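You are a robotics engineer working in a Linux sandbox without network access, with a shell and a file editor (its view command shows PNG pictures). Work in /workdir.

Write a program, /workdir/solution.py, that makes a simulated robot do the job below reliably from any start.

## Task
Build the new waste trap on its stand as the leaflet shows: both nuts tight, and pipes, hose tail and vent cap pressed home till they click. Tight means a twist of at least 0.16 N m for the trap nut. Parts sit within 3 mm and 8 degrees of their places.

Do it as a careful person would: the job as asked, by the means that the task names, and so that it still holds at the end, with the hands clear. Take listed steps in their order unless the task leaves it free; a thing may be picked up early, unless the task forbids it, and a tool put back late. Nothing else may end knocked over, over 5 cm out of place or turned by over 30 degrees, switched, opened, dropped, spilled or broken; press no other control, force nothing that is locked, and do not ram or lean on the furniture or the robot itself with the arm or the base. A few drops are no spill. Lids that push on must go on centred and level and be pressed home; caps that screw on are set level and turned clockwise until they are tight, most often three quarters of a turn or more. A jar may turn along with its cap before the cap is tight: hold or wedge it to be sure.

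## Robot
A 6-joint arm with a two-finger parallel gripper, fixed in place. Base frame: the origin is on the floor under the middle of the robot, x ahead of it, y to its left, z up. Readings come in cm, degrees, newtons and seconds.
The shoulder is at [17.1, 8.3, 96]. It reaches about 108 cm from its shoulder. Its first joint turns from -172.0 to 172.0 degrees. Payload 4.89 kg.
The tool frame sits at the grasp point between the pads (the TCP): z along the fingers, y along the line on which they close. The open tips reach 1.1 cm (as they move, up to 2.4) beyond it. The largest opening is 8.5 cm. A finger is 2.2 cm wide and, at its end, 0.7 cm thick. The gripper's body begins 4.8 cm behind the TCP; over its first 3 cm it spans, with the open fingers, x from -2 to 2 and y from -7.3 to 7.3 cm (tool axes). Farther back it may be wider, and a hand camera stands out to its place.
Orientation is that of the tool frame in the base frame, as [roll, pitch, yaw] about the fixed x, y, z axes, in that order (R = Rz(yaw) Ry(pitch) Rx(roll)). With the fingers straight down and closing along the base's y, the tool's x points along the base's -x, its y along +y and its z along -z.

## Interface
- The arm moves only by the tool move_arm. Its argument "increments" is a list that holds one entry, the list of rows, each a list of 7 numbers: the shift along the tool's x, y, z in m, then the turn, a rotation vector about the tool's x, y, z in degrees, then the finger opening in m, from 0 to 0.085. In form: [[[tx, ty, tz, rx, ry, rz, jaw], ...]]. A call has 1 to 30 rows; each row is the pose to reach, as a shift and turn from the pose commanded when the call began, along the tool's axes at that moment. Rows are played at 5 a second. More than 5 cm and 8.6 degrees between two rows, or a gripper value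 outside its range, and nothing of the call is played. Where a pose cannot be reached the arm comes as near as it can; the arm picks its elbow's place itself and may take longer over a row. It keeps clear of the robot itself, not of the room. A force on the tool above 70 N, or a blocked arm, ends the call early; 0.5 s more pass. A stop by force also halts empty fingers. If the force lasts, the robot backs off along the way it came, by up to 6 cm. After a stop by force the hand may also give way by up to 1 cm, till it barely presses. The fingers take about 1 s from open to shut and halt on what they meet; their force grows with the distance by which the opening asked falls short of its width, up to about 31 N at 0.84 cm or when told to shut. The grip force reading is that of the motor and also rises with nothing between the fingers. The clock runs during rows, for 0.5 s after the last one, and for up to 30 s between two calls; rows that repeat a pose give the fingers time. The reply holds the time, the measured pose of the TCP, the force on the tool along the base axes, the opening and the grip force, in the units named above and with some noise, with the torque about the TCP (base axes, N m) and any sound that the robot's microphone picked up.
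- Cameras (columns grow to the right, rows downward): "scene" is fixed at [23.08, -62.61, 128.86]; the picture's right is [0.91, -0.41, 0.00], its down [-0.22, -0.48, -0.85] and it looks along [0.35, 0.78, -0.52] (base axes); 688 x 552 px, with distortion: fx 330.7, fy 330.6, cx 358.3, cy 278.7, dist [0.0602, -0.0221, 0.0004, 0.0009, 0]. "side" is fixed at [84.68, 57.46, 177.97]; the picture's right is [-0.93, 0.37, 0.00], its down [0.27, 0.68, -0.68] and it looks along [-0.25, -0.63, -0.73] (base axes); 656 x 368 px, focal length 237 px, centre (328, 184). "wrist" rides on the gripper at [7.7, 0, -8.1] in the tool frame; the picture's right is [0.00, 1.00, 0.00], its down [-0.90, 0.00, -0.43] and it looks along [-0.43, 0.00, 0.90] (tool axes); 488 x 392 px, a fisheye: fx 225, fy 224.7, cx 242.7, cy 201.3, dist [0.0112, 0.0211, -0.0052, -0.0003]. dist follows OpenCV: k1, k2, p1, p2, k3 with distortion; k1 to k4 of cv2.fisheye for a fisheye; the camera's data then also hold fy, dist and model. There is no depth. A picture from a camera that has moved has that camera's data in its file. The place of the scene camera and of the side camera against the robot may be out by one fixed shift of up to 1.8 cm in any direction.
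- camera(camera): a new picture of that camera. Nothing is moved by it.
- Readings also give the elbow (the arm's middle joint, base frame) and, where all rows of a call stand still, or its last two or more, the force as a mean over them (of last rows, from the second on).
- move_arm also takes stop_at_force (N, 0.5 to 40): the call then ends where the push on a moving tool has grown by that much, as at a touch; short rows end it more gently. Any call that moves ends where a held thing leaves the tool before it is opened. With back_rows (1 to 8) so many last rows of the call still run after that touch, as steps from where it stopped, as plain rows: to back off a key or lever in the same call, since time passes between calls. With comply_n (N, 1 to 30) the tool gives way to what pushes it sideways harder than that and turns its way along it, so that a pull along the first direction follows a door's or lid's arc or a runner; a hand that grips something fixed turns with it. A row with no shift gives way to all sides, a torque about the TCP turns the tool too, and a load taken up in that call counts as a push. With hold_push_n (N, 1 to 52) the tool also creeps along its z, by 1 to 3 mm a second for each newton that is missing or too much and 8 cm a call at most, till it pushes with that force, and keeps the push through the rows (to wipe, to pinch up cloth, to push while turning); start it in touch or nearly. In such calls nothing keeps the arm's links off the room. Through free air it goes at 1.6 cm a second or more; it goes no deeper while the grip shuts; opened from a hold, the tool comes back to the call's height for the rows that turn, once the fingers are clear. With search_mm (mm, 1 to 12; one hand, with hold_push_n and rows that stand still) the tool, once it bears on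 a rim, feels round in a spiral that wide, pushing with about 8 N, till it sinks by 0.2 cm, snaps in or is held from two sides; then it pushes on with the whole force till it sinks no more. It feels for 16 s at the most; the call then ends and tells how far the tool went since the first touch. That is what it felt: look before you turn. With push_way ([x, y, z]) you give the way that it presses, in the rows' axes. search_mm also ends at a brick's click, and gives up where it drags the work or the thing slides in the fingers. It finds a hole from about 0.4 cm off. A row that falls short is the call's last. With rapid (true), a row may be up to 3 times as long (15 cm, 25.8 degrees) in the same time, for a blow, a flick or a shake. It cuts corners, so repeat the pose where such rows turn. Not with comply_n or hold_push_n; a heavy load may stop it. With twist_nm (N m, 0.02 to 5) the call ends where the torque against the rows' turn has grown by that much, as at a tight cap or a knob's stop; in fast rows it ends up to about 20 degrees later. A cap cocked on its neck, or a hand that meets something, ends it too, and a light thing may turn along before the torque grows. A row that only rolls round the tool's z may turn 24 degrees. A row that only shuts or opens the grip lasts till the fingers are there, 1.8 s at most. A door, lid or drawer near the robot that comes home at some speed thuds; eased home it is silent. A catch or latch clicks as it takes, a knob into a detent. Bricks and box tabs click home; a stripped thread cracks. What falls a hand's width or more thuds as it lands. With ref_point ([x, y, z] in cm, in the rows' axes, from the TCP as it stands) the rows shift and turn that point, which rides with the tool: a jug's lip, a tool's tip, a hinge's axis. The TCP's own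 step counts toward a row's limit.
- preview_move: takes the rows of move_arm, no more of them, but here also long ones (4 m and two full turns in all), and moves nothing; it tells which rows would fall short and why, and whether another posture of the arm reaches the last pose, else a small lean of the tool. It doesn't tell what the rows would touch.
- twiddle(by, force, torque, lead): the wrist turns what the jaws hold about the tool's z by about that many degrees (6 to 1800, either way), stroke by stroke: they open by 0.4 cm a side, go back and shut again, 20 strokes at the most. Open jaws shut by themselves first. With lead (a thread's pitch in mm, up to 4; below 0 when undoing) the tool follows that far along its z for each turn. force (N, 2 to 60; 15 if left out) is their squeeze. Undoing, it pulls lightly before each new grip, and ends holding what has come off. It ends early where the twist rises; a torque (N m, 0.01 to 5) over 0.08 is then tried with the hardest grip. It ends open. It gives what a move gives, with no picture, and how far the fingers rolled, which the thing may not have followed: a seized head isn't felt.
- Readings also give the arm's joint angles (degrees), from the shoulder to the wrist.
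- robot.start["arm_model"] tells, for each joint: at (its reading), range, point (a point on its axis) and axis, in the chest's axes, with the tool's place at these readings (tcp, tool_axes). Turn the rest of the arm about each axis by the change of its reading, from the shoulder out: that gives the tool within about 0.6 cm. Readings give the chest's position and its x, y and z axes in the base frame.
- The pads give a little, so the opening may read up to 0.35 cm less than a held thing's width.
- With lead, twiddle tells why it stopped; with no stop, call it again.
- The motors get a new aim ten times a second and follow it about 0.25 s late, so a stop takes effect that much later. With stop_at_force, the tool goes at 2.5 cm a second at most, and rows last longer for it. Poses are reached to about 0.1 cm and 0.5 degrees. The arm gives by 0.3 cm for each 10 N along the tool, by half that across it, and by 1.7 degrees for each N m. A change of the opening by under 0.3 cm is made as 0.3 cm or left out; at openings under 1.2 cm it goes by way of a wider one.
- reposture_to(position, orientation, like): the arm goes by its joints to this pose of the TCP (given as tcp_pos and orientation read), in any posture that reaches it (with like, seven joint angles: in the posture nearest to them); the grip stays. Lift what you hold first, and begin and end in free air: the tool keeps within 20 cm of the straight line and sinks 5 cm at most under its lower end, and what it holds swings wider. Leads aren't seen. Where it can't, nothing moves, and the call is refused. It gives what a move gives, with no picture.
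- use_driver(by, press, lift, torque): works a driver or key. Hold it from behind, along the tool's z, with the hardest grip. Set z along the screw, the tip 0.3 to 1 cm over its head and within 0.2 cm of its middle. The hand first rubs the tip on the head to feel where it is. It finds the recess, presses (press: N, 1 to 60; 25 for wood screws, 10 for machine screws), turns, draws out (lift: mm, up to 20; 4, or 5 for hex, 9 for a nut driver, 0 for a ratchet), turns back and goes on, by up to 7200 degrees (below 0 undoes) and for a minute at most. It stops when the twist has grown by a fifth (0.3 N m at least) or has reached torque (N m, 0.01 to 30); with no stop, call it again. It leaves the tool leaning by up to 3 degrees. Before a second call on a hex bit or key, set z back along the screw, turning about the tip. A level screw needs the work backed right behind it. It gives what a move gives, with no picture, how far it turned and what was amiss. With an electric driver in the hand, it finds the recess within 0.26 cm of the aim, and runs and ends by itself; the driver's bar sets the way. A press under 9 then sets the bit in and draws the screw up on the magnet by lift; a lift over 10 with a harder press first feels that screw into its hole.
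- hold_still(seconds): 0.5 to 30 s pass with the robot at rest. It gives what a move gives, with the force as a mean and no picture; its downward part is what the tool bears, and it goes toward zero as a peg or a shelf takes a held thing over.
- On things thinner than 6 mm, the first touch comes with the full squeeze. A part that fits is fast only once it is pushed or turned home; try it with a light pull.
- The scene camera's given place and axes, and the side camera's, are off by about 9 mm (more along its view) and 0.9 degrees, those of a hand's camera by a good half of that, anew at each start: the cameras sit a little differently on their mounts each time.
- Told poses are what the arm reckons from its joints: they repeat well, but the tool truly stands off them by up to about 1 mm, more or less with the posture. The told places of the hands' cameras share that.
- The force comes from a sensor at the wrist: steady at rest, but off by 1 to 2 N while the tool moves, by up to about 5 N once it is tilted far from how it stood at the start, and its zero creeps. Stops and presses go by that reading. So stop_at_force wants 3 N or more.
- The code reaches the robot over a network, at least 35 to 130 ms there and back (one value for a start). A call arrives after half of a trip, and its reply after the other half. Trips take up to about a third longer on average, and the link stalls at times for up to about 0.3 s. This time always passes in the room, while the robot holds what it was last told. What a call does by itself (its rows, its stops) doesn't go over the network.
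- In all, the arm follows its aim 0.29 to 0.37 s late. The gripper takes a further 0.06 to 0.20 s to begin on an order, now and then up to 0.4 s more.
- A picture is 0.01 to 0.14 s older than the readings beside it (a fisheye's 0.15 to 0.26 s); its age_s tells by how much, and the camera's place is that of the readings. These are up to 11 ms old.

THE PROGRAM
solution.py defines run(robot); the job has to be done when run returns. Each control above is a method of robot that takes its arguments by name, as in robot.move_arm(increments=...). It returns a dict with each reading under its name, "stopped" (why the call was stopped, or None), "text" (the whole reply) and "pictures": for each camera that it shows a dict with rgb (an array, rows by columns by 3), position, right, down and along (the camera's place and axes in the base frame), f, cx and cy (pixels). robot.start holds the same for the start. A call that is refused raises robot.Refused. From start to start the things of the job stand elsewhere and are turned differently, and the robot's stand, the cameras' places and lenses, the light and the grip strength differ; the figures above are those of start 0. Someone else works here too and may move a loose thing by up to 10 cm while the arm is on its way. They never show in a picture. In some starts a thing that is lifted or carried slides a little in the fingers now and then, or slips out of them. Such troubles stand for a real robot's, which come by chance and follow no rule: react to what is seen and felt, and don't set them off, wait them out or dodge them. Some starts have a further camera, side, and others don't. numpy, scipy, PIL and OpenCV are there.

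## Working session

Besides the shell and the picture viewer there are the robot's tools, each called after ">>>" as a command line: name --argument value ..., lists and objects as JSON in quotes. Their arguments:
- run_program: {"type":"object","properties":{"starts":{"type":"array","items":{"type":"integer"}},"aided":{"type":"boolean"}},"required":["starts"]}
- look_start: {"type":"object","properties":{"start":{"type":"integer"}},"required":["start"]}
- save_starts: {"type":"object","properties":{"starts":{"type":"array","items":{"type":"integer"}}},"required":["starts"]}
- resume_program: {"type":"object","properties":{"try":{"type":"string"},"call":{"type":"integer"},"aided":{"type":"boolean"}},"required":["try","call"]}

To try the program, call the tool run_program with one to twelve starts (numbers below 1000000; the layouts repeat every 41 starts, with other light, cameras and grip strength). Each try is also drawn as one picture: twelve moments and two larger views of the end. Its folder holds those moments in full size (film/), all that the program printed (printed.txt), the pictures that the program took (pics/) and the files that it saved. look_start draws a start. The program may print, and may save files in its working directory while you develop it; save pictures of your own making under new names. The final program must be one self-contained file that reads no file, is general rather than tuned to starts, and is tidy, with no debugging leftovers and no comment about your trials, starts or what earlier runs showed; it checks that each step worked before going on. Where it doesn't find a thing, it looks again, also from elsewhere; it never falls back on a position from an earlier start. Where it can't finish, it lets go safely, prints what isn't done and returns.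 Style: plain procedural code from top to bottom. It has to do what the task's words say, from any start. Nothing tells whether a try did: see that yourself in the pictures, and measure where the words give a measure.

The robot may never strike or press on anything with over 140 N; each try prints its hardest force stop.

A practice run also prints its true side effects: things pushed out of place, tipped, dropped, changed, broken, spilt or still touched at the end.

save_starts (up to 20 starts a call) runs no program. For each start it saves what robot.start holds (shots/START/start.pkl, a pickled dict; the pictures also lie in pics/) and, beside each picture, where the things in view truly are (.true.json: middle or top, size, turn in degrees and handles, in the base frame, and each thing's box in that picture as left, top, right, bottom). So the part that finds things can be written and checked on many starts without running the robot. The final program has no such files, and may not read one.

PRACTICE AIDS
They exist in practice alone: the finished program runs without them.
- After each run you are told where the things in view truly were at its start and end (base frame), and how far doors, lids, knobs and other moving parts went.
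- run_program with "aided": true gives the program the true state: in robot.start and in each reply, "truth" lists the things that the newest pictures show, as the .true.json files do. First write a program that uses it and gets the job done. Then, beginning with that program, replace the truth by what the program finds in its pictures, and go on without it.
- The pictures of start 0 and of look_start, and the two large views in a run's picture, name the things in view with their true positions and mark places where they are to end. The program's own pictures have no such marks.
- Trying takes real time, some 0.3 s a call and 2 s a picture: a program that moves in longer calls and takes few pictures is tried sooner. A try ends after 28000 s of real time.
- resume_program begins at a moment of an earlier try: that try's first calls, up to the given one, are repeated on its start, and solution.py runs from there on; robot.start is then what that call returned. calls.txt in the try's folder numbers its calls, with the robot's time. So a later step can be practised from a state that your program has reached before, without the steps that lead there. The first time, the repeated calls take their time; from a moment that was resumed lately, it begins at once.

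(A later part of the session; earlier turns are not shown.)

```bash
cd /workdir; cat runs/018_start0/log.txt | cut -c1-190
```

```text
   56 v15 bench [-0.1  -0.2  -1.28] [ 0.27 -0.72  0.1 ] [67.56  1.08 74.98] [73.06  1.04 85.95] (0.95 505 707.92) [86.36 -4.92 73.88]
   56 v15 found seal [58.08  5.64 76.37] tilt 0.0 sh 0.83 n 403 m 61 ERR [-0.02  0.04 -0.13] tilt 0 yaw -90.0
   56 v15 found seal [58.04 -3.51 76.37] tilt 0.0 sh 0.80 n 407 m 56 ERR [-0.06  0.09 -0.13] tilt 0 yaw -90.0
   56 v15 found check valve [ 80.97 -38.49  76.25] tilt 0.0 sh 0.91 n 60 m 18 ERR [-0.03  0.11 -0.15] tilt 0 yaw -13.0
   56 v15 found vent float [ 80.58 -15.32  76.07] tilt 0.0 sh 0.87 n 172 m 22 ERR [-0.02  0.08 -0.23] tilt 0 yaw -79.0
   56 v15 found outlet tee [ 57.05 -32.38  77.08] tilt 90.1 sh 0.88 n 404 m 32 ERR [-0.05  0.12 -0.02] tilt 90 yaw -127.0
   56 v15 found inlet pipe [70.62 21.16 76.75] tilt 84.6 sh 0.92 n 691 m 79 ERR [ 0.02  0.06 -0.05] tilt 85 yaw 178.0
   56 v15 found strainer [67.57 36.55 76.78] tilt 0.0 sh 0.89 n 248 m 86 ERR [-0.03  0.05 -0.22] tilt 0 yaw 170.0
   56 v15 found hose tail [ 68.2  -12.3   76.45] tilt 88.1 sh 0.87 n 387 m 41 ERR [-0.    0.1  -0.05] tilt 90 yaw -4.0
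   56 v15 found vent cap [ 53.89 -23.02  76.52] tilt 0.0 sh 0.89 n 277 m 37 ERR [-0.01  0.08 -0.08] tilt 0 yaw 174.0
   56 v15 found nut [56.08 15.94 76.  ] tilt 0.0 sh 0.85 n 570 m 91 ERR [-0.02  0.04 -0.1 ] tilt 0 yaw 111.0
   56 v15 found nut [ 55.99 -14.13  75.98] tilt 0.3 sh 0.78 n 565 m 80 ERR [-0.01  0.07 -0.12] tilt 0 yaw -112.0
   56 v15 found gasket [58.07 24.55 76.33] tilt 0.0 sh 0.80 n 432 m 56 ERR [-0.03  0.05 -0.17] tilt 0 yaw -90.0
   56 v15 found bowl [86.67 32.   76.32] tilt 60.6 sh 0.78 n 665 m 90 ERR [-0.03 -0.   -0.18] tilt 59 yaw 82.0
   56 v15 ===== inlet seal call 31 real 97
   76 v17 review seal [58.08  5.66 76.37] tilt 0.0 sh 0.95 n 166 m 73 ERR [-0.02  0.06 -0.13] tilt 0 yaw -90.0
   76 v17 plan 1.54 lean 0/0 (0.62 2.12) tcp [ 0.87 -1.68  2.94] cam el 46
   86 v18 before grasp 0.79 84
   86 v18 final seal [58.06  5.64 76.37] tilt 0.0 sh 0.90 n 252 m 68 ERR [-0.04  0.04 -0.13] tilt 0 yaw -90.0
   92 v18 grip seal 0.62 0.61
   94 v19   held [ 0.04 -0.05 -0.06] [ 0.22 -0.76 -0.  ] sh 0.98 n 54 ERR [-0.01 -0.03 -0.19] tilt 0 yaw -91.0
   98 v20   held [0.07 0.03 0.  ] [-0.29  0.39 -0.  ] sh 0.98 n 55 ERR [ 0.04  0.   -0.16] tilt 0 yaw -92.0
   98 v20   aim [ 0.01 -0.02  0.  ] [ 0.06 -0.02  4.38]
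   98 v20 built 0.89 114.00 [73.08  1.02 85.95] 0.02
  100 v21   held [-0.02  0.02 -0.04] [ 0.58 -0.06  0.01] sh 0.91 n 54 ERR [ 0.04 -0.01 -0.06] tilt 0 yaw -91.0
  100 v21   aim [-0.01 -0.01  0.  ] [ 0.07 -0.02  1.27]
  100 v21 built 0.93 80.00 [73.08  1.01 85.95] 0.05
  104 v21     > stopped in row 9: the force on the tool changed by as much as was asked; the commanded pose now lies on the ro [73.86  3.9  88.46] [ 0.2 -0.3  0.8]
  104 v21   short [ 0.02 -0.01  0.08] [ 0.2 -0.3  0.8]
  104 v21   short [ 0.02 -0.01  0.08] [ 0.2 -0.3  0.8]
  104 v21   short [ 0.02 -0.01  0.08] [ 0.2 -0.3  0.8]
  116 v23 built 0.95 208.00 [73.07  1.04 85.95] 0.14
  116 v23 inspect seal [73.04  5.63 86.05] tilt 0.4 sh 0.92 n 153 m 50 ERR [-0.06  0.03 -0.05] tilt 0 yaw -92.0
  116 v23   off [-0.02 -0.    0.08] 0.36
  116 v23 ===== outlet seal call 57 real 170
  124 v25 review seal [58.06 -3.54 76.37] tilt 0.0 sh 0.92 n 167 m 71 ERR [-0.04  0.06 -0.13] tilt 0 yaw -90.0
  124 v25 review hose tail [ 68.09 -12.58  76.39] tilt 90.9 sh 0.90 n 118 m 37 ERR [-0.11  0.02 -0.21] tilt 90 yaw -94.0
  124 v25 plan 1.54 lean 0/0 (0.62 2.12) tcp [ 1.04 -1.58  2.94] cam el 46
  136 v26 before grasp 0.85 84
  136 v26 final seal [58.05 -3.55 76.37] tilt 0.0 sh 0.92 n 253 m 70 ERR [-0.05  0.05 -0.13] tilt 0 yaw -90.0
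  142 v26 grip seal 0.62 0.55
  144 v27   held [-0.02 -0.03 -0.09] [ 0.25 -0.69 -0.01] sh 0.96 n 57 ERR [ 0.02 -0.03 -0.09] tilt 0 yaw -89.0
  148 v28   held [ 0.05  0.02 -0.01] [-0.38  0.1  -0.  ] sh 0.97 n 56 ERR [-0.   -0.02 -0.11] tilt 1 yaw -89.0
  148 v28   aim [-0.01 -0.   -0.  ] [0.03 0.05 4.42]
  148 v28 built 0.96 194.00 [73.05  1.03 85.95] 0.25
  150 v29   held [ 0.01  0.01 -0.01] [0.31 0.47 0.  ] sh 0.90 n 57 ERR [ 0.02  0.03 -0.1 ] tilt 1 yaw -89.0
  150 v29   aim [ 0.01  0.01 -0.  ] [ 0.04 -0.01  1.24]
  150 v29 built 0.95 179.00 [73.06  1.04 85.95] 0.27
  154 v29     > stopped in row 10: the force on the tool changed by as much as was asked; the commanded pose now lies on the r [74.06 -5.19 88.45] [ 0.7 -0.4  0.7]
  154 v29   short [ 0.02 -0.01  0.11] [ 0.7 -0.4  0.7]
  154 v29   short [ 0.02 -0.01  0.11] [ 0.7 -0.4  0.7]
  154 v29   short [ 0.02 -0.01  0.11] [ 0.7 -0.4  0.7]
  165 v31 built 0.92 408.00 [73.06  1.04 85.95] -0.02
  165 v31 inspect seal [73.03 -3.56 86.08] tilt 0.4 sh 0.93 n 159 m 52 ERR [-0.07  0.04 -0.02] tilt 0 yaw -90.0
  165 v31   off [-0.03  0.01  0.11] 0.37
  165 v31 ===== inlet nut call 84 real 257
  174 v33 review nut [56.04 15.96 76.  ] tilt 0.0 sh 0.78 n 233 m 72 ERR [-0.06  0.06 -0.1 ] tilt 0 yaw 111.0
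  174 v33 plan 0.22 lean 0/0 (5.72 7.22) tcp [-0.    0.    2.67] cam el 46
  176 v34 before grasp 0.75 118
  176 v34 final nut [56.04 15.94 76.  ] tilt 0.0 sh 0.78 n 351 m 67 ERR [-0.06  0.04 -0.1 ] tilt 0 yaw 111.0
  182 v34 grip nut 5.72 5.68
  184 v35   held [ 0.04  0.01 -0.04] [-0.42 -0.96  0.02] sh 0.72 n 95 ERR [-0.03  0.   -0.11] tilt 0 yaw 111.0
  188 v36   held [0.   0.01 0.05] [-0.02  0.54 -0.  ] sh 0.69 n 91 ERR [-0.08 -0.04 -0.16] tilt 1 yaw 111.0
  188 v36   aim [-0.    0.02  0.  ] [-0.03 -0.01  4.69]
  188 v36 built 0.94 239.00 [73.05  1.06 85.95] -0.09
  190 v37   held [ 0.08 -0.02 -0.07] [ 0.17  0.62 -0.01] sh 0.80 n 94 ERR [-0.04 -0.12 -0.11] tilt 0 yaw 111.0
  190 v37   aim [-0.06 -0.02  0.  ] [ 0.17 -0.07  1.54]
  190 v37 built 0.95 198.00 [73.    1.04 85.95] -0.04
  194 v37     > stopped in row 10: the force on the tool changed by as much as was asked; the commanded pose now lies on the r [72.9   5.79 88.69] [ 1.  -0.1  0.6]
  194 v37   short [-0.04  0.05  0.33] [ 1.  -0.1  0.6]
  194 v37   short [-0.04  0.05  0.33] [ 1.  -0.1  0.6]
  194 v37   short [-0.04  0.05  0.33] [ 1.  -0.1  0.6]
  206 v39 built 0.90 393.00 [73.05  1.06 85.95] -0.01
  206 v39 inspect nut [73.32  5.47 86.76] tilt 4.2 sh 0.71 n 218 m 34 ERR [-0.08 -0.03 -0.24] tilt 5 yaw 110.0
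  206 v39   off [ 0.2  -0.16  0.02] 4.19
  206 v39 TROUBLE the nut does not sit in its place
  214 v41 built 0.91 390.00 [73.05  1.07 85.95] -0.22
  221 v43 review nut [73.31  5.45 86.78] tilt 4.9 sh 0.75 n 212 m 42 ERR [-0.09 -0.05 -0.22] tilt 5 yaw 110.0
  221 v43 plan 0.23 lean 5/0 (5.72 7.22) tcp [ 0.   -0.    2.67] cam el 46
  224 v44 before grasp 0.58 118
  224 v44 final nut [73.32  5.5  86.76] tilt 5.7 sh 0.71 n 320 m 38 ERR [-0.08 -0.   -0.24] tilt 5 yaw 110.0
  229 v44 grip nut 5.72 5.68
  232 v45   held [-0.01  0.07 -0.05] [ 2.36 -2.78 -0.01] sh 0.69 n 101 ERR [ 0.04  0.04 -0.2 ] tilt 5 yaw 110.0
  233 v46   held [-0.01  0.01 -0.02] [0.05 0.44 0.03] sh 0.70 n 100 ERR [ 0.05  0.07 -0.16] tilt 2 yaw 110.0
  233 v46   aim [ 0.01 -0.03  0.  ] [-0.04  0.03  4.69]
  233 v46 built 0.92 137.00 [73.07  1.04 85.95] -0.15
  236 v47   held [ 0.04 -0.02 -0.04] [-0.58  0.6   0.  ] sh 0.75 n 103 ERR [-0.06  0.06 -0.09] tilt 2 yaw 110.0
  236 v47   aim [0.03 0.02 0.  ] [-0.07  0.01  1.56]
  236 v47 built 0.96 97.00 [73.1   1.06 85.95] -0.21
  240 v47     > stopped in row 11: the force on the tool changed by as much as was asked; the commanded pose now lies on the r [73.17  5.52 88.36] [ 0.7  3.1 -3.2]
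  240 v47   short [-0.    0.02  0.01] [ 0.7  3.1 -3.2]
  240 v47   short [-0.    0.02  0.01] [ 0.7  3.1 -3.2]
  240 v47   short [-0.    0.02  0.01] [ 0.7  3.1 -3.2]
  251 v49 built 0.88 340.00 [73.09  1.06 85.95] -0.24
  251 v49 inspect nut [73.1   5.64 86.6 ] tilt 0.8 sh 0.72 n 209 m 37 ERR [-0.    0.04 -0.3 ] tilt 0 yaw 111.0
  251 v49   off [ 0.01 -0.02 -0.14] 0.76
  260 v49 grip nut 5.72 5.71
  270 v49 stroke 299.76 0.04 [-0.08 -0.03 -0.22]
  276 v49 grip nut 5.72 5.71
  285 v49 stroke 599.89 0.03 [ 0.02 -0.01 -0.54]
  292 v49 grip nut 5.72 5.60
  302 v49 stroke 900.09 0.04 [-0.   -0.03 -0.77]
  308 v49 grip nut 5.72 5.71
  312 v49     > stopped in row 19: the torque grew by the amount asked; the commanded pose is now the measured one [73.13  5.59 87.06] [ 0.9 -0.2  0.7]
  315 v49 stroke 1073.37 0.27 [ 0.02 -0.04 -0.86]
  325 v51 built 0.91 327.00 [73.08  1.09 85.95] -0.29
  325 v51 inspect nut [73.07  5.68 85.74] tilt 0.3 sh 0.76 n 210 m 48 ERR [-0.03  0.08 -0.26] tilt 0 yaw 118.0
  325 v51   off [-0.03 -0.01 -0.11] 0.33
  325 v51 ===== outlet nut call 170 real 720
  333 v53 review nut [ 55.94 -14.17  75.98] tilt 0.3 sh 0.72 n 235 m 58 ERR [-0.06  0.03 -0.12] tilt 0 yaw -112.0
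  333 v53 plan 0.22 lean 0/0 (5.72 7.22) tcp [-0.    0.    2.67] cam el 46
  336 v54 before grasp 0.67 119
  336 v54 final nut [ 55.94 -14.13  75.98] tilt 0.3 sh 0.71 n 353 m 59 ERR [-0.06  0.07 -0.12] tilt 0 yaw -112.0
  342 v54 grip nut 5.72 5.68
  344 v55   held [ 0.01  0.05 -0.  ] [ 0.77 -1.    0.  ] sh 0.74 n 95 ERR [-0.05  0.05 -0.13] tilt 0 yaw -112.0
  348 v56   held [ 0.01  0.05 -0.05] [-0.93  0.18 -0.01] sh 0.73 n 96 ERR [-0.01  0.09 -0.17] tilt 1 yaw -113.0
  348 v56   aim [ 0.04 -0.02  0.  ] [-0.    0.14  4.68]
  348 v56 built 0.83 223.00 [73.1   1.07 85.95] -0.16
  350 v57   held [ 0.03  0.   -0.02] [ 0.57 -0.03  0.01] sh 0.76 n 97 ERR [-0.08  0.13 -0.13] tilt 0 yaw -114.0
  350 v57   aim [ 0.03 -0.01  0.  ] [-0.01  0.08  1.52]
  350 v57 built 0.84 184.00 [73.11  1.05 85.95] 0.10
  355 v57     > stopped in row 12: the force on the tool changed by as much as was asked; the commanded pose now lies on the r [73.1  -3.61 88.42] [ 0.5 -0.1  0.6]
  355 v57   short [-0.03  0.07  0.02] [ 0.5 -0.1  0.6]
  355 v57   short [-0.03  0.07  0.02] [ 0.5 -0.1  0.6]
  355 v57   short [-0.03  0.07  0.02] [ 0.5 -0.1  0.6]
  366 v59 built 0.82 363.00 [73.1   1.03 85.95] -0.10
  366 v59 inspect nut [73.09 -3.59 86.65] tilt 0.4 sh 0.70 n 209 m 35 ERR [-0.01  0.01 -0.25] tilt 0 yaw -114.0
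  366 v59   off [-0.   -0.02 -0.1 ] 0.37
  374 v59 grip nut 5.72 5.63
  384 v59 stroke 300.30 -0.01 [ 0.04 -0.02 -0.29]
  391 v59 grip nut 5.72 5.68
  400 v59 stroke 600.65 0.03 [ 0.03 -0.03 -0.55]
  407 v59 grip nut 5.72 5.71
  416 v59 stroke 900.57 0.02 [ 0.04 -0.02 -0.8 ]
  422 v59 grip nut 5.72 5.60
  427 v59     > stopped in row 19: the torque grew by the amount asked; the commanded pose is now the measured one [73.11 -3.59 87.04] [-0.3  1.   1. ]
  430 v59 stroke 1076.11 0.26 [ 0.02 -0.   -0.92]
  440 v61 built 0.81 381.00 [73.11  1.02 85.95] 0.02
  440 v61 inspect nut [73.08 -3.56 85.74] tilt 1.1 sh 0.74 n 215 m 45 ERR [-0.02  0.04 -0.26] tilt 0 yaw -109.0
  440 v61   off [-0.01  0.03 -0.11] 1.14
  440 v61 ===== inlet pipe call 227 real 1057
  448 v63 review inlet pipe [70.64 21.14 76.75] tilt 84.6 sh 0.96 n 307 m 110 ERR [ 0.04  0.04 -0.05] tilt 85 yaw 178.0
  448 v63 plan 1.62 lean 40/45 (5.20 6.70) tcp [-0.25 -1.19  9.07] cam el 89
  452 v64 before grasp 0.93 123
  452 v64 final inlet pipe [70.64 21.14 76.76] tilt 84.8 sh 0.95 n 431 m 101 ERR [ 0.04  0.04 -0.04] tilt 85 yaw 178.0
  458 v64 grip inlet pipe 5.20 5.08
  460 v65   held [-0.08  0.04  0.04] [ 0.3  -0.92  0.67] sh 0.88 n 115 ERR [ 0.01 -0.01 -0.1 ] tilt 85 yaw 178.0
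  466 v66   held [-0.01  0.01  0.02] [-0.52  0.35  0.16] sh 0.87 n 117 ERR [-0.04 -0.   -0.05] tilt 1 yaw -130.0
  466 v66   aim [-0.03  0.07 -0.  ] [0.05 0.06 7.65]
  466 v66 built 0.81 124.00 [73.09  1.09 85.95] 0.17
  468 v67   held [-0.04  0.03  0.03] [-0.07  0.15  0.04] sh 0.84 n 117 ERR [-0.05  0.07 -0.06] tilt 0 yaw -130.0
  468 v67   aim [ 0.    0.05 -0.  ] [ 0.05 -0.06  4.46]
  468 v67 built 0.53 54.00 [73.09  1.14 85.95] 0.14
  473 v67     > stopped in row 11: the force on the tool changed by as much as was asked; the commanded pose now lies on the r [73.84  4.7  95.58] [ 1.5  0.5 -0.6]
  473 v67   short [ 0.03 -0.04  3.06] [ 1.5  0.5 -0.6]
  475 v67   short [-0.   -0.02  2.48] [ 0.9  0.9 -1.6]
  475 v67   short [-0.   -0.02  2.48] [ 0.9  0.9 -1.6]
  477 v68   held [-0.02 -0.01  0.01] [ 0.1  -0.09 -0.1 ] sh 0.88 n 116 ERR [ 0.04  0.03 -0.13] tilt 0 yaw -129.0
  477 v68   aim [-0.06  0.04  0.  ] [-0.   -0.05  4.29]
  477 v68 built 0.59 54.00 [73.03  1.18 85.95] 0.18
  481 v68     > stopped in row 12: the force on the tool changed by as much as was asked; the commanded pose now lies on the r [73.8   4.74 95.57] [ 1.   0.5 -0.9]
  481 v68   short [ 0.07 -0.08  3.03] [ 1.   0.5 -0.9]
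  483 v68   short [ 0.06 -0.07  2.4 ] [ 0.9  0.6 -1.4]
  503 v68     > None the tool went since the first touch: [0.02, -0.09, -0.02] [73.8   4.64 92.58] [0.8 2.7 2.7]
  503 v68   short [ 0.04 -0.04  0.06] [0.8 2.7 2.7]
  520 v71 built 0.74 558.00 [73.09  1.08 85.95] -0.26
  520 v71 inspect inlet pipe [74.75  7.46 87.62] tilt 2.3 sh 0.95 n 285 m 77 ERR [-0.05 -0.04 -0.08] tilt 2 yaw -131.0
  520 v71   off [-0.08 -0.06  0.13] 2.32
  520 v71 yaw error 41.22
  536 v71 grip inlet pipe 5.20 5.16
  554 v74 built 0.81 593.00 [73.09  1.09 85.95] -0.23
  554 v74 inspect inlet pipe [73.14  8.08 87.62] tilt 1.9 sh 0.91 n 275 m 71 ERR [-0.06 -0.02 -0.08] tilt 2 yaw -90.0
  554 v74   off [-0.05 -0.09  0.11] 1.91
  554 v74 yaw error 0.03
  562 v74     > stopped in row 11: the force on the tool changed by as much as was asked; the commanded pose now lies on the r [73.17  5.81 94.33] [ 0.8 -1.2  0.7]
  562 v74 touch [-0.02 -0.07 -0.48]
  564 v74     > None heard: snap [73.21  5.74 94.16] [-0.6 -2.6 18.4]
  566 v74 TROUBLE the hand did not get where it should (None)
  576 v76 built 0.70 467.00 [73.1   1.01 85.95] -0.15
  592 v79 built 0.82 584.00 [73.1   1.08 85.95] -0.24
  592 v79 inspect inlet pipe [73.13  7.97 87.52] tilt 0.3 sh 0.93 n 271 m 74 ERR [-0.07 -0.03 -0.08] tilt 0 yaw -91.0
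  592 v79   off [-0.04 -0.07 -0.06] 0.25
  592 v79 yaw error 0.69
  603 v82 built 0.79 574.00 [73.1   1.07 85.95] -0.25
  603 v82 inspect inlet pipe [73.14  7.97 87.5 ] tilt 0.3 sh 0.92 n 272 m 74 ERR [-0.06 -0.03 -0.1 ] tilt 0 yaw -91.0
  603 v82   off [-0.04 -0.06  0.03] 0.31
  603 v82 ===== outlet tee call 301 real 1469
  614 v84 review outlet tee [ 57.03 -32.4   77.05] tilt 89.7 sh 0.85 n 310 m 64 ERR [-0.07  0.   -0.05] tilt 90 yaw -127.0
  614 v84 plan 2.10 lean 33/60 (2.80 4.30) tcp [ 0.32  1.46 11.44] cam el 74
  619 v85 before grasp 0.88 90
  619 v85 final outlet tee [ 57.03 -32.4   77.05] tilt 89.7 sh 0.85 n 403 m 59 ERR [-0.07  0.   -0.05] tilt 90 yaw -127.0
  624 v85 grip outlet tee 2.80 2.73
  626 v86   held [0.02 0.05 0.03] [ 0.09 -0.54 -0.15] sh 0.80 n 39 ERR [-0.04  0.12 -0.12] tilt 90 yaw -127.0
  632 v87   held [-0.04  0.03 -0.02] [-0.65  0.7   0.59] sh 0.95 n 37 ERR [-0.03  0.02  0.1 ] tilt 0 yaw -150.0
  632 v87   aim [ 0.08 -0.06  0.  ] [-0.18  0.03  7.71]
  632 v87 built 0.92 188.00 [73.16  1.01 85.95] -0.05
  634 v88   held [ 0.02 -0.03  0.01] [0.14 0.14 0.  ] sh 0.93 n 36 ERR [-0.04  0.04  0.09] tilt 0 yaw -149.0
  634 v88   aim [-0.02  0.    0.  ] [ 0.07 -0.01  4.51]
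  634 v88 built 0.87 211.00 [73.15  1.01 85.95] -0.15
  644 v88   short [-0.04  0.05  0.24] [ 1.9  0.5 -0.5]
  644 v88   short [-0.04  0.05  0.24] [ 1.9  0.5 -0.5]
< truncated lines 203-219 >
...3 85.95] -0.40
  736 v99 inspect outlet tee [73.04 -5.18 88.5 ] tilt 0.7 sh 0.84 n 253 m 68 ERR [-0.06 -0.08 -0.1 ] tilt 0 yaw -89.0
  736 v99   off [-0.04 -0.11 -0.1 ] 0.67
  736 v99 yaw error -1.80
  745 v99 grip outlet tee 2.80 2.81
  762 v102 built 0.79 607.00 [73.08  1.02 85.95] -0.35
  762 v102 inspect outlet tee [73.05 -5.15 88.52] tilt 0.4 sh 0.89 n 319 m 72 ERR [-0.05 -0.05 -0.08] tilt 0 yaw -89.0
  762 v102   off [-0.    0.02 -0.05] 0.39
  762 v102 yaw error -0.94
  773 v105 built 0.78 612.00 [73.08  1.03 85.95] -0.38
  773 v105 inspect outlet tee [73.05 -5.14 88.5 ] tilt 0.4 sh 0.87 n 320 m 70 ERR [-0.05 -0.04 -0.1 ] tilt 0 yaw -89.0
  773 v105   off [0.01 0.02 0.03] 0.44
  773 v105 ===== check valve call 388 real 1752
  784 v107 review check valve [ 81.   -38.51  76.25] tilt 0.0 sh 0.77 n 60 m 13 ERR [ 0.    0.09 -0.15] tilt 0 yaw -13.0
  784 v107 plan 0.36 lean 0/0 (1.20 2.70) tcp [0.   0.   4.15] cam el 46
  788 v108 before grasp 0.92 30
  788 v108 final check valve [ 80.99 -38.51  76.25] tilt 0.0 sh 0.83 n 90 m 16 ERR [-0.01  0.09 -0.15] tilt 0 yaw -13.0
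  794 v108 grip check valve 1.20 1.16
  796 v109   held [-0.03  0.05 -0.01] [ 0.18 -1.01 -0.01] sh 0.97 n 8 ERR [-0.02  0.03 -0.22] tilt 0 yaw -13.0
  803 v110   held [-0.01  0.03 -0.  ] [ 0.18 -0.08  0.  ] sh 1.00 n 7 ERR [-0.02  0.01 -0.23] tilt 1 yaw -13.0
  803 v110   aim [-0.    0.04  0.  ] [-0.03 -0.03  5.5 ]
  803 v110 built 0.78 329.00 [73.08  1.03 85.95] -0.38
  806 v111   held [0.   0.04 0.01] [-0.3   0.13 -0.  ] sh 1.00 n 8 ERR [-0.    0.06 -0.21] tilt 1 yaw -13.0
  806 v111   aim [ 0.01 -0.    0.  ] [-0.02  0.04  2.31]
  806 v111 built 0.75 297.00 [73.08  1.03 85.95] -0.38
  812 v111     > stopped in row 20: the force on the tool changed by as much as was asked; the commanded pose now lies on the r [73.3  11.85 93.7 ] [ 0.6 -0.5  1. ]
  812 v111   short [-0.    0.06 -0.09] [ 0.6 -0.5  1. ]
  812 v111   short [-0.    0.06 -0.09] [ 0.6 -0.5  1. ]
  812 v111   short [-0.    0.06 -0.09] [ 0.6 -0.5  1. ]
  824 v113 built 0.77 655.00 [73.08  1.03 85.95] -0.41
  824 v113 inspect check valve [73.18 11.81 90.91] tilt 0.4 sh 0.81 n 39 m 8 ERR [-0.02  0.01 -0.19] tilt 0 yaw -13.0
  824 v113   off [-0.05 -0.01 -0.06] 0.40
  824 v113 ===== vent float call 415 real 1824
  836 v115 review vent float [ 80.54 -15.32  76.07] tilt 0.0 sh 0.95 n 72 m 25 ERR [-0.06  0.08 -0.23] tilt 0 yaw -79.0
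  836 v115 plan 0.60 lean 0/0 (2.00 3.50) tcp [-0.   -0.    3.93] cam el 46
  846 v116 before grasp 0.75 36
  846 v116 final vent float [ 80.56 -15.34  76.07] tilt 0.0 sh 0.91 n 108 m 22 ERR [-0.04  0.06 -0.23] tilt 0 yaw -79.0
  852 v116 grip vent float 2.00 2.00
  854 v117   held [-0.04  0.   -0.04] [-0.22  0.67  0.  ] sh 0.97 n 15 ERR [-0.09 -0.07 -0.18] tilt 1 yaw -79.0
  858 v118   held [-0.03  0.   -0.02] [ 0.13  0.92 -0.01] sh 1.00 n 13 ERR [-0.08 -0.05 -0.12] tilt 1 yaw -79.0
  858 v118   aim [0.02 0.01 0.  ] [-0.01  0.05  5.47]
  858 v118 built 0.83 343.00 [73.08  1.03 85.95] -0.41
  860 v119   held [ 0.01 -0.01  0.01] [ 0.26  1.85 -0.02] sh 0.99 n 13 ERR [-0.   -0.02 -0.17] tilt 2 yaw -79.0
  860 v119   aim [ 0.04  0.02 -0.  ] [ 0.04 -0.02  2.12]
  860 v119 built 0.78 318.00 [73.08  1.03 85.95] -0.41
  864 v119     > stopped in row 10: the force on the tool changed by as much as was asked; the commanded pose now lies on the r [73.21 -3.37 97.4 ] [ 0.1 -0.5 -0.5]
  864 v119   short [-0.03 -0.    1.14] [ 0.1 -0.5 -0.5]
  866 v119   short [-0.06 -0.03  0.06] [-0.2 -0.1  3. ]
  866 v119   short [-0.06 -0.03  0.06] [-0.2 -0.1  3. ]
  877 v121 built 0.81 715.00 [73.06  1.   85.95] -0.56
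  877 v121 inspect vent float [73.01 -3.6  93.59] tilt 0.2 sh 0.89 n 48 m 12 ERR [-0.09  0.   -0.11] tilt 0 yaw -80.0
  877 v121   off [-0.02 -0.   -0.01] 0.17
  877 v121 ===== hose tail call 446 real 1929
  888 v123 review hose tail [ 68.19 -12.62  76.37] tilt 90.5 sh 0.91 n 148 m 40 ERR [-0.01 -0.02 -0.23] tilt 90 yaw -94.0
  888 v123 plan 2.87 lean 1/90 (2.86 4.36) tcp [-1.64  0.    1.85] cam el -44
  898 v124 before grasp 0.89 64
  898 v124 final hose tail [ 68.18 -12.61  76.37] tilt 90.6 sh 0.91 n 212 m 39 ERR [-0.02 -0.01 -0.23] tilt 90 yaw -94.0
  904 v124 grip hose tail 2.86 2.84
  906 v125   held [-0.09  0.05  0.03] [-0.    1.62  1.02] sh 0.76 n 41 ERR [ 0.08  0.1  -0.17] tilt 90 yaw -94.0
  915 v126   held [ 0.07 -0.05  0.02] [-0.01 -1.66 -1.22] sh 0.97 n 41 ERR [ 0.2  -0.   -0.01] tilt 3 yaw 176.0
  915 v126   aim [0.01 0.04 0.  ] [ 0.02 -0.11  6.16]
  915 v126 built 0.71 292.00 [73.06  1.   85.95] -0.56
  917 v127   held [ 0.02 -0.01 -0.02] [ 0.    0.12 -0.12] sh 0.95 n 38 ERR [ 0.11 -0.01 -0.09] tilt 0 yaw 176.0
  917 v127   aim [ 0.03 -0.02  0.  ] [-0.09  0.06  2.97]
  917 v127 built 0.74 360.00 [73.06  1.   85.95] -0.56
  923 v127     > stopped in row 17: the force on the tool changed by as much as was asked; the commanded pose now lies on the r [71.7  12.24 92.85] [ 2.2 -5.7  1.3]
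  923 v127   short [ 0.05 -0.    0.93] [ 2.2 -5.7  1.3]
  924 v127   short [ 0.05 -0.04  0.52] [ 1.5 -5.4  1.7]
  924 v127   short [ 0.05 -0.04  0.52] [ 1.5 -5.4  1.7]
  927 v128   held [ 0.01  0.01 -0.01] [0.   0.1  0.04] sh 0.92 n 38 ERR [ 0.1  -0.04 -0.08] tilt 1 yaw 176.0
  927 v128   aim [-0.04  0.    0.  ] [-0.05  0.05  2.78]
  927 v128 built 0.75 360.00 [73.06  1.   85.95] -0.56
  932 v128     > stopped in row 18: the force on the tool changed by as much as was asked; the commanded pose now lies on the r [71.68 12.2  92.85] [ 1.9 -6.   1.2]
  932 v128   short [ 0.07 -0.03  0.93] [ 1.9 -6.   1.2]
  934 v128   short [ 0.07 -0.02  0.56] [ 1.6 -5.4  1.8]
  952 v128     > None the tool went since the first touch: [-0.03, -0.02, 0.0] [71.63 12.18 91.97] [ 6.2 -7.4  9.6]
  952 v128   short [ 0.03 -0.02  0.05] [ 6.2 -7.4  9.6]
  968 v130 built 0.76 534.00 [73.01  1.07 85.95] -0.65
  968 v130 inspect hose tail [73.14 11.83 92.6 ] tilt 0.6 sh 0.90 n 105 m 32 ERR [-0.06  0.03 -0.2 ] tilt 0 yaw 177.0
  968 v130   off [-0.08 -0.03 -0.04] 0.60
  974 v130     > stopped in row 10: the force on the tool changed by as much as was asked; the commanded pose now lies on the r [73.05 11.83 97.61] [0.6 0.  1.6]
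  974 v130 touch [-0.09  0.03 -0.41]
  978 v130     > None heard: snap [73.09 11.83 97.47] [-2.5  2.5 25.7]
  980 v130 TROUBLE the hand did not get where it should (None)
  992 v132 built 0.71 616.00 [73.    1.01 85.95] -0.77
 1000 v134 built 0.76 635.00 [73.03  1.04 85.95] -0.59
 1000 v134 inspect hose tail [73.2  11.79 92.5 ] tilt 0.6 sh 0.96 n 102 m 42 ERR [-0.   -0.01 -0.1 ] tilt 0 yaw 177.0
 1000 v134   off [-0.02 -0.04 -0.13] 0.57
 1000 v134 ===== vent cap call 504 real 2189
 1010 v136 review vent cap [ 53.83 -23.02  76.52] tilt 0.0 sh 0.82 n 121 m 21 ERR [-0.07  0.08 -0.08] tilt 0 yaw 174.0
 1010 v136 plan 0.21 lean 0/0 (3.50 5.00) tcp [ 0.   -0.    3.63] cam el 46
 1013 v137 before grasp 0.94 60
 1013 v137 final vent cap [ 53.86 -23.02  76.52] tilt 0.0 sh 0.87 n 181 m 25 ERR [-0.04  0.08 -0.08] tilt 0 yaw 174.0
 1018 v137 grip vent cap 3.50 3.45
 1020 v138   held [ 0.   -0.02  0.02] [-1.95  0.11 -0.01] sh 0.83 n 42 ERR [-0.08  0.06 -0.15] tilt 0 yaw 174.0
 1025 v139   held [-0.01  0.07  0.03] [ 0.55 -1.3   0.06] sh 0.86 n 40 ERR [ 0.01  0.06 -0.21] tilt 2 yaw 174.0
 1025 v139   aim [-0.01 -0.05  0.  ] [0.12 0.04 6.19]
 1025 v139 built 0.76 385.00 [73.03  1.04 85.95] -0.59
 1027 v140   held [-0.01  0.   -0.  ] [ 1.85 -0.08  0.08] sh 0.82 n 40 ERR [-0.03 -0.01 -0.24] tilt 2 yaw 174.0
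 1027 v140   aim [0.   0.03 0.  ] [ 0.01 -0.06  3.05]
 1027 v140 built 0.76 345.00 [73.03  1.04 85.95] -0.59
 1034 v140     > stopped in row 26: the force on the tool changed by as much as was asked; the commanded pose now lies on the r [72.97 -3.65 96.16] [1.1 0.1 1.3]
 1034 v140   short [ 0.02 -0.01 -0.11] [1.1 0.1 1.3]
 1034 v140   short [ 0.02 -0.01 -0.11] [1.1 0.1 1.3]
 1034 v140   short [ 0.02 -0.01 -0.11] [1.1 0.1 1.3]
 1046 v142 built 0.83 689.00 [73.03  0.98 85.95] -0.53
 1046 v142 inspect vent cap [72.97 -3.59 94.06] tilt 1.1 sh 0.89 n 115 m 23 ERR [-0.03  0.01 -0.14] tilt 0 yaw 173.0
 1046 v142   off [-0.03  0.08 -0.04] 1.14
 1052 v142     > stopped in row 10: the force on the tool changed by as much as was asked; the commanded pose now lies on the r [72.9  -3.64 98.09] [0.4 0.  0.6]
 1052 v142 touch [-0.06 -0.01 -0.45]
 1054 v142     > None heard: snap [72.96 -3.64 97.95] [-2.3  0.9 18.2]
 1056 v142 TROUBLE the hand did not get where it should (None)
 1074 v144 built 0.72 570.00 [73.05  0.99 85.95] -0.35
 1082 v146 built 0.79 606.00 [73.05  1.01 85.95] -0.48
 1082 v146 inspect vent cap [73.02 -3.55 93.91] tilt 1.0 sh 0.89 n 117 m 20 ERR [ 0.02  0.05 -0.19] tilt 0 yaw 173.0
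 1082 v146   off [-0.01  0.08 -0.2 ] 0.98
 1082 v146 ===== gasket call 549 real 2306
 1091 v148 review gasket [58.06 24.53 76.33] tilt 0.0 sh 0.79 n 178 m 52 ERR [-0.04  0.03 -0.17] tilt 0 yaw -90.0
 1091 v148 plan 1.43 lean 0/0 (1.33 2.83) tcp [1.46 1.27 2.85] cam el 46
 1099 v149 before grasp 0.89 84
 1099 v149 final gasket [58.08 24.52 76.33] tilt 0.0 sh 0.83 n 262 m 56 ERR [-0.02  0.02 -0.17] tilt 0 yaw -90.0
 1105 v149 grip gasket 1.33 1.33
 1107 v150   held [ 0.06  0.06 -0.02] [ 0.78 -0.9  -0.01] sh 0.97 n 58 ERR [-0.01  0.   -0.18] tilt 0 yaw -92.0
 1112 v151   held [ 0.01 -0.01 -0.04] [0.03 0.14 0.  ] sh 0.98 n 56 ERR [-0.05  0.04 -0.16] tilt 1 yaw -92.0
 1112 v151   aim [ 0.01 -0.04  0.  ] [0.06 0.05 4.04]
 1112 v151 built 0.75 310.00 [73.05  1.01 85.95] -0.48
 1115 v152   held [-0.01  0.03 -0.  ] [0.04 0.15 0.  ] sh 0.92 n 59 ERR [-0.05 -0.   -0.08] tilt 1 yaw -92.0
 1115 v152   aim [0.02 0.01 0.  ] [-0.06 -0.01  0.82]
 1115 v152 built 0.75 258.00 [73.05  1.01 85.95] -0.48
 1118 v152     > stopped in row 7: the force on the tool changed by as much as was asked; the commanded pose now lies on the ro [74.55  6.74 94.63] [ 0.9  0.2 -0.2]
 1118 v152   short [ 0.01 -0.05  0.01] [ 0.9  0.2 -0.2]
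 1118 v152   short [ 0.01 -0.05  0.01] [ 0.9  0.2 -0.2]
 1118 v152   short [ 0.01 -0.05  0.01] [ 0.9  0.2 -0.2]
 1130 v154 built 0.74 719.00 [73.03  1.04 85.95] -0.54
 1130 v154 inspect gasket [73.09  5.59 92.24] tilt 0.2 sh 0.97 n 173 m 50 ERR [-0.01 -0.01 -0.06] tilt 0 yaw -92.0
 1130 v154   off [-0.01 -0.04  0.04] 0.22
 1130 v154 ===== bowl call 576 real 2378
 1139 v156 review bowl [86.68 31.96 76.36] tilt 59.4 sh 0.77 n 218 m 70 ERR [-0.02 -0.04 -0.14] tilt 59 yaw 82.0
 1139 v156 plan 1.87 lean 1/60 (8.00 8.50) tcp [-0.47  0.13  4.78] cam el 74
 1141 v157 before grasp 0.88 109
 1141 v157 final bowl [86.68 31.97 76.35] tilt 59.3 sh 0.80 n 327 m 79 ERR [-0.02 -0.03 -0.15] tilt 59 yaw 82.0
 1146 v157 grip bowl 8.00 7.71
 1148 v158   held [0.01 0.02 0.  ] [ 0.05 -0.5   0.09] sh 0.86 n 96 ERR [-0.03 -0.04 -0.16] tilt 59 yaw 82.0
 1160 v159   held [-0.01  0.06 -0.05] [ 0.09 -0.34  0.15] sh 0.80 n 96 ERR [-0.03 -0.04 -0.08] tilt 1 yaw -166.0
 1160 v159   aim [-0.04  0.11  0.  ] [ 0.12 -0.11  6.11]
 1160 v159 built 0.20 104.00 [73.03  1.04 85.95] -0.54
 1160 v159 TROUBLE the stand has been moved
 1162 v159 aside 0.03 [ 65.56 -32.92  74.98] 0.00
 1172 v159     > stopped in row 13: the force on the tool changed by as much as was asked; the commanded pose now lies on the r [ 65.49 -33.35  79.84] [ 1.7 -0.9 -0.1]
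 1191 v161 built 0.75 783.00 [73.04  1.   85.95] -0.46
 1203 v163 review bowl [ 65.48 -32.84  77.41] tilt 0.1 sh 0.81 n 218 m 133 ERR [-0.02  0.06  0.01] tilt 0 yaw 165.0
 1203 v163 plan 0.66 lean 0/0 (8.00 8.50) tcp [-0.    0.    5.06] cam el 46
 1210 v164 before grasp 0.85 109
 1210 v164 final bowl [ 65.5  -32.84  77.41] tilt 0.1 sh 0.83 n 327 m 128 ERR [-0.    0.06  0.01] tilt 0 yaw 165.0
 1216 v164 grip bowl 8.00 7.83
 1218 v165   held [ 0.06 -0.02  0.12] [-0.03  0.28  0.  ] sh 0.90 n 96 ERR [ 0.01  0.02 -0.14] tilt 0 yaw 165.0
 1224 v166   held [-0.05 -0.04 -0.01] [-0.12  0.1   0.  ] sh 0.93 n 95 ERR [ 0.04 -0.03 -0.1 ] tilt 0 yaw 165.0
 1224 v166   aim [-0.01 -0.12 -0.  ] [-0.11  0.07  6.09]
 1224 v166 built 0.68 326.00 [73.04  1.   85.95] -0.46
 1226 v167   held [0.01 0.04 0.01] [ 0.04 -0.14 -0.  ] sh 0.93 n 95 ERR [ 0.03 -0.02 -0.13] tilt 1 yaw 165.0
 1226 v167   aim [ 0.02 -0.04 -0.  ] [0.03 0.03 2.86]
 1226 v167 built 0.71 280.00 [73.04  1.   85.95] -0.46
 1231 v167     > stopped in row 9: the force on the tool changed by as much as was asked; the commanded pose now lies on the ro [73.03  5.53 97.63] [ 0.6 -0.6 -1.4]
 1231 v167   short [-0.   -0.    1.91] [ 0.6 -0.6 -1.4]
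 1232 v167   short [ 0.02 -0.01  0.82] [ 1.   0.2 -0.8]
 1232 v167   short [ 0.02 -0.01  0.82] [ 1.   0.2 -0.8]
 1234 v168   held [ 0.01 -0.02 -0.  ] [ 0.06 -0.16  0.  ] sh 0.92 n 95 ERR [ 0.03 -0.03 -0.08] tilt 0 yaw 164.0
 1234 v168   aim [ 0.03  0.02 -0.  ] [-0.07 -0.01  2.71]
 1234 v168 built 0.69 279.00 [73.04  1.   85.95] -0.46
 1238 v168     > stopped in row 8: the force on the tool changed by as much as was asked; the commanded pose now lies on the ro [73.05  5.53 97.65] [ 0.6 -0.3 -0.3]
 1238 v168   short [-0.02  0.01  1.94] [ 0.6 -0.3 -0.3]
 1240 v168   short [0.04 0.01 1.4 ] [ 0.3 -0.2 -1.2]
 1244 v168     > stopped in row 3: it sank and bears again, or is held from two sides; the commanded pose is now the measured o the tool went since the first touch: [0.07, 0.0, -0.04] [73.14
 1244 v168   short [ 0.07  0.03 -0.11] [-0.3 -0.1  0.3]
 1254 v170 built 0.73 532.00 [73.02  1.02 85.95] -0.46
 1254 v170 inspect bowl [73.09  5.56 92.68] tilt 0.6 sh 0.89 n 221 m 98 ERR [-0.01 -0.04 -0.12] tilt 0 yaw 165.0
 1254 v170   off [-0.01 -0.02 -0.12] 0.60
 1254 v170 ===== strainer call 641 real 2574
 1263 v172 review strainer [67.57 36.56 76.78] tilt 0.0 sh 0.90 n 114 m 94 ERR [-0.03  0.06 -0.22] tilt 0 yaw 170.0
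 1263 v172 plan 0.42 lean 0/0 (1.58 3.08) tcp [0.   0.   5.25] cam el 46
 1268 v173 before grasp 0.88 57
 1268 v173 final strainer [67.58 36.56 76.78] tilt 0.0 sh 0.91 n 171 m 94 ERR [-0.02  0.06 -0.22] tilt 0 yaw 170.0
 1274 v173 grip strainer 1.58 1.59
 1276 v174   held [-0.    0.07 -0.01] [-0.02 -0.87 -0.01] sh 0.80 n 48 ERR [-0.03  0.03 -0.17] tilt 0 yaw 170.0
 1281 v175   held [-0.02 -0.02  0.01] [-0.09  0.11 -0.  ] sh 0.89 n 47 ERR [-0.02 -0.01 -0.22] tilt 1 yaw 169.0
 1281 v175   aim [-0.01 -0.02 -0.  ] [0.1  0.03 6.27]
 1281 v175 built 0.77 370.00 [73.02  1.02 85.95] -0.46
 1283 v176   held [0.04 0.03 0.01] [0.53 0.24 0.  ] sh 0.84 n 48 ERR [ 0.    0.06 -0.26] tilt 1 yaw 169.0
 1283 v176   aim [-0.03  0.03 -0.  ] [ 0.06 -0.04  3.03]
 1283 v176 built 0.72 392.00 [73.02  1.02 85.95] -0.46
 1291 v176     > stopped in row 26: the force on the tool changed by as much as was asked; the commanded pose now lies on the r [73.14  5.53 98.12] [ 0.2 -0.3  0.4]
 1291 v176   short [0.03 0.02 0.  ] [ 0.2 -0.3  0.4]
 1291 v176   short [0.03 0.02 0.  ] [ 0.2 -0.3  0.4]
 1291 v176   short [0.03 0.02 0.  ] [ 0.2 -0.3  0.4]
 1303 v178 built 0.76 782.00 [73.02  1.02 85.95] -0.59
 1303 v178 inspect strainer [73.02  5.62 94.79] tilt 0.4 sh 0.90 n 78 m 47 ERR [-0.08  0.02 -0.11] tilt 0 yaw 169.0
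 1303 v178   off [-0.01  0.03  0.08] 0.37
```

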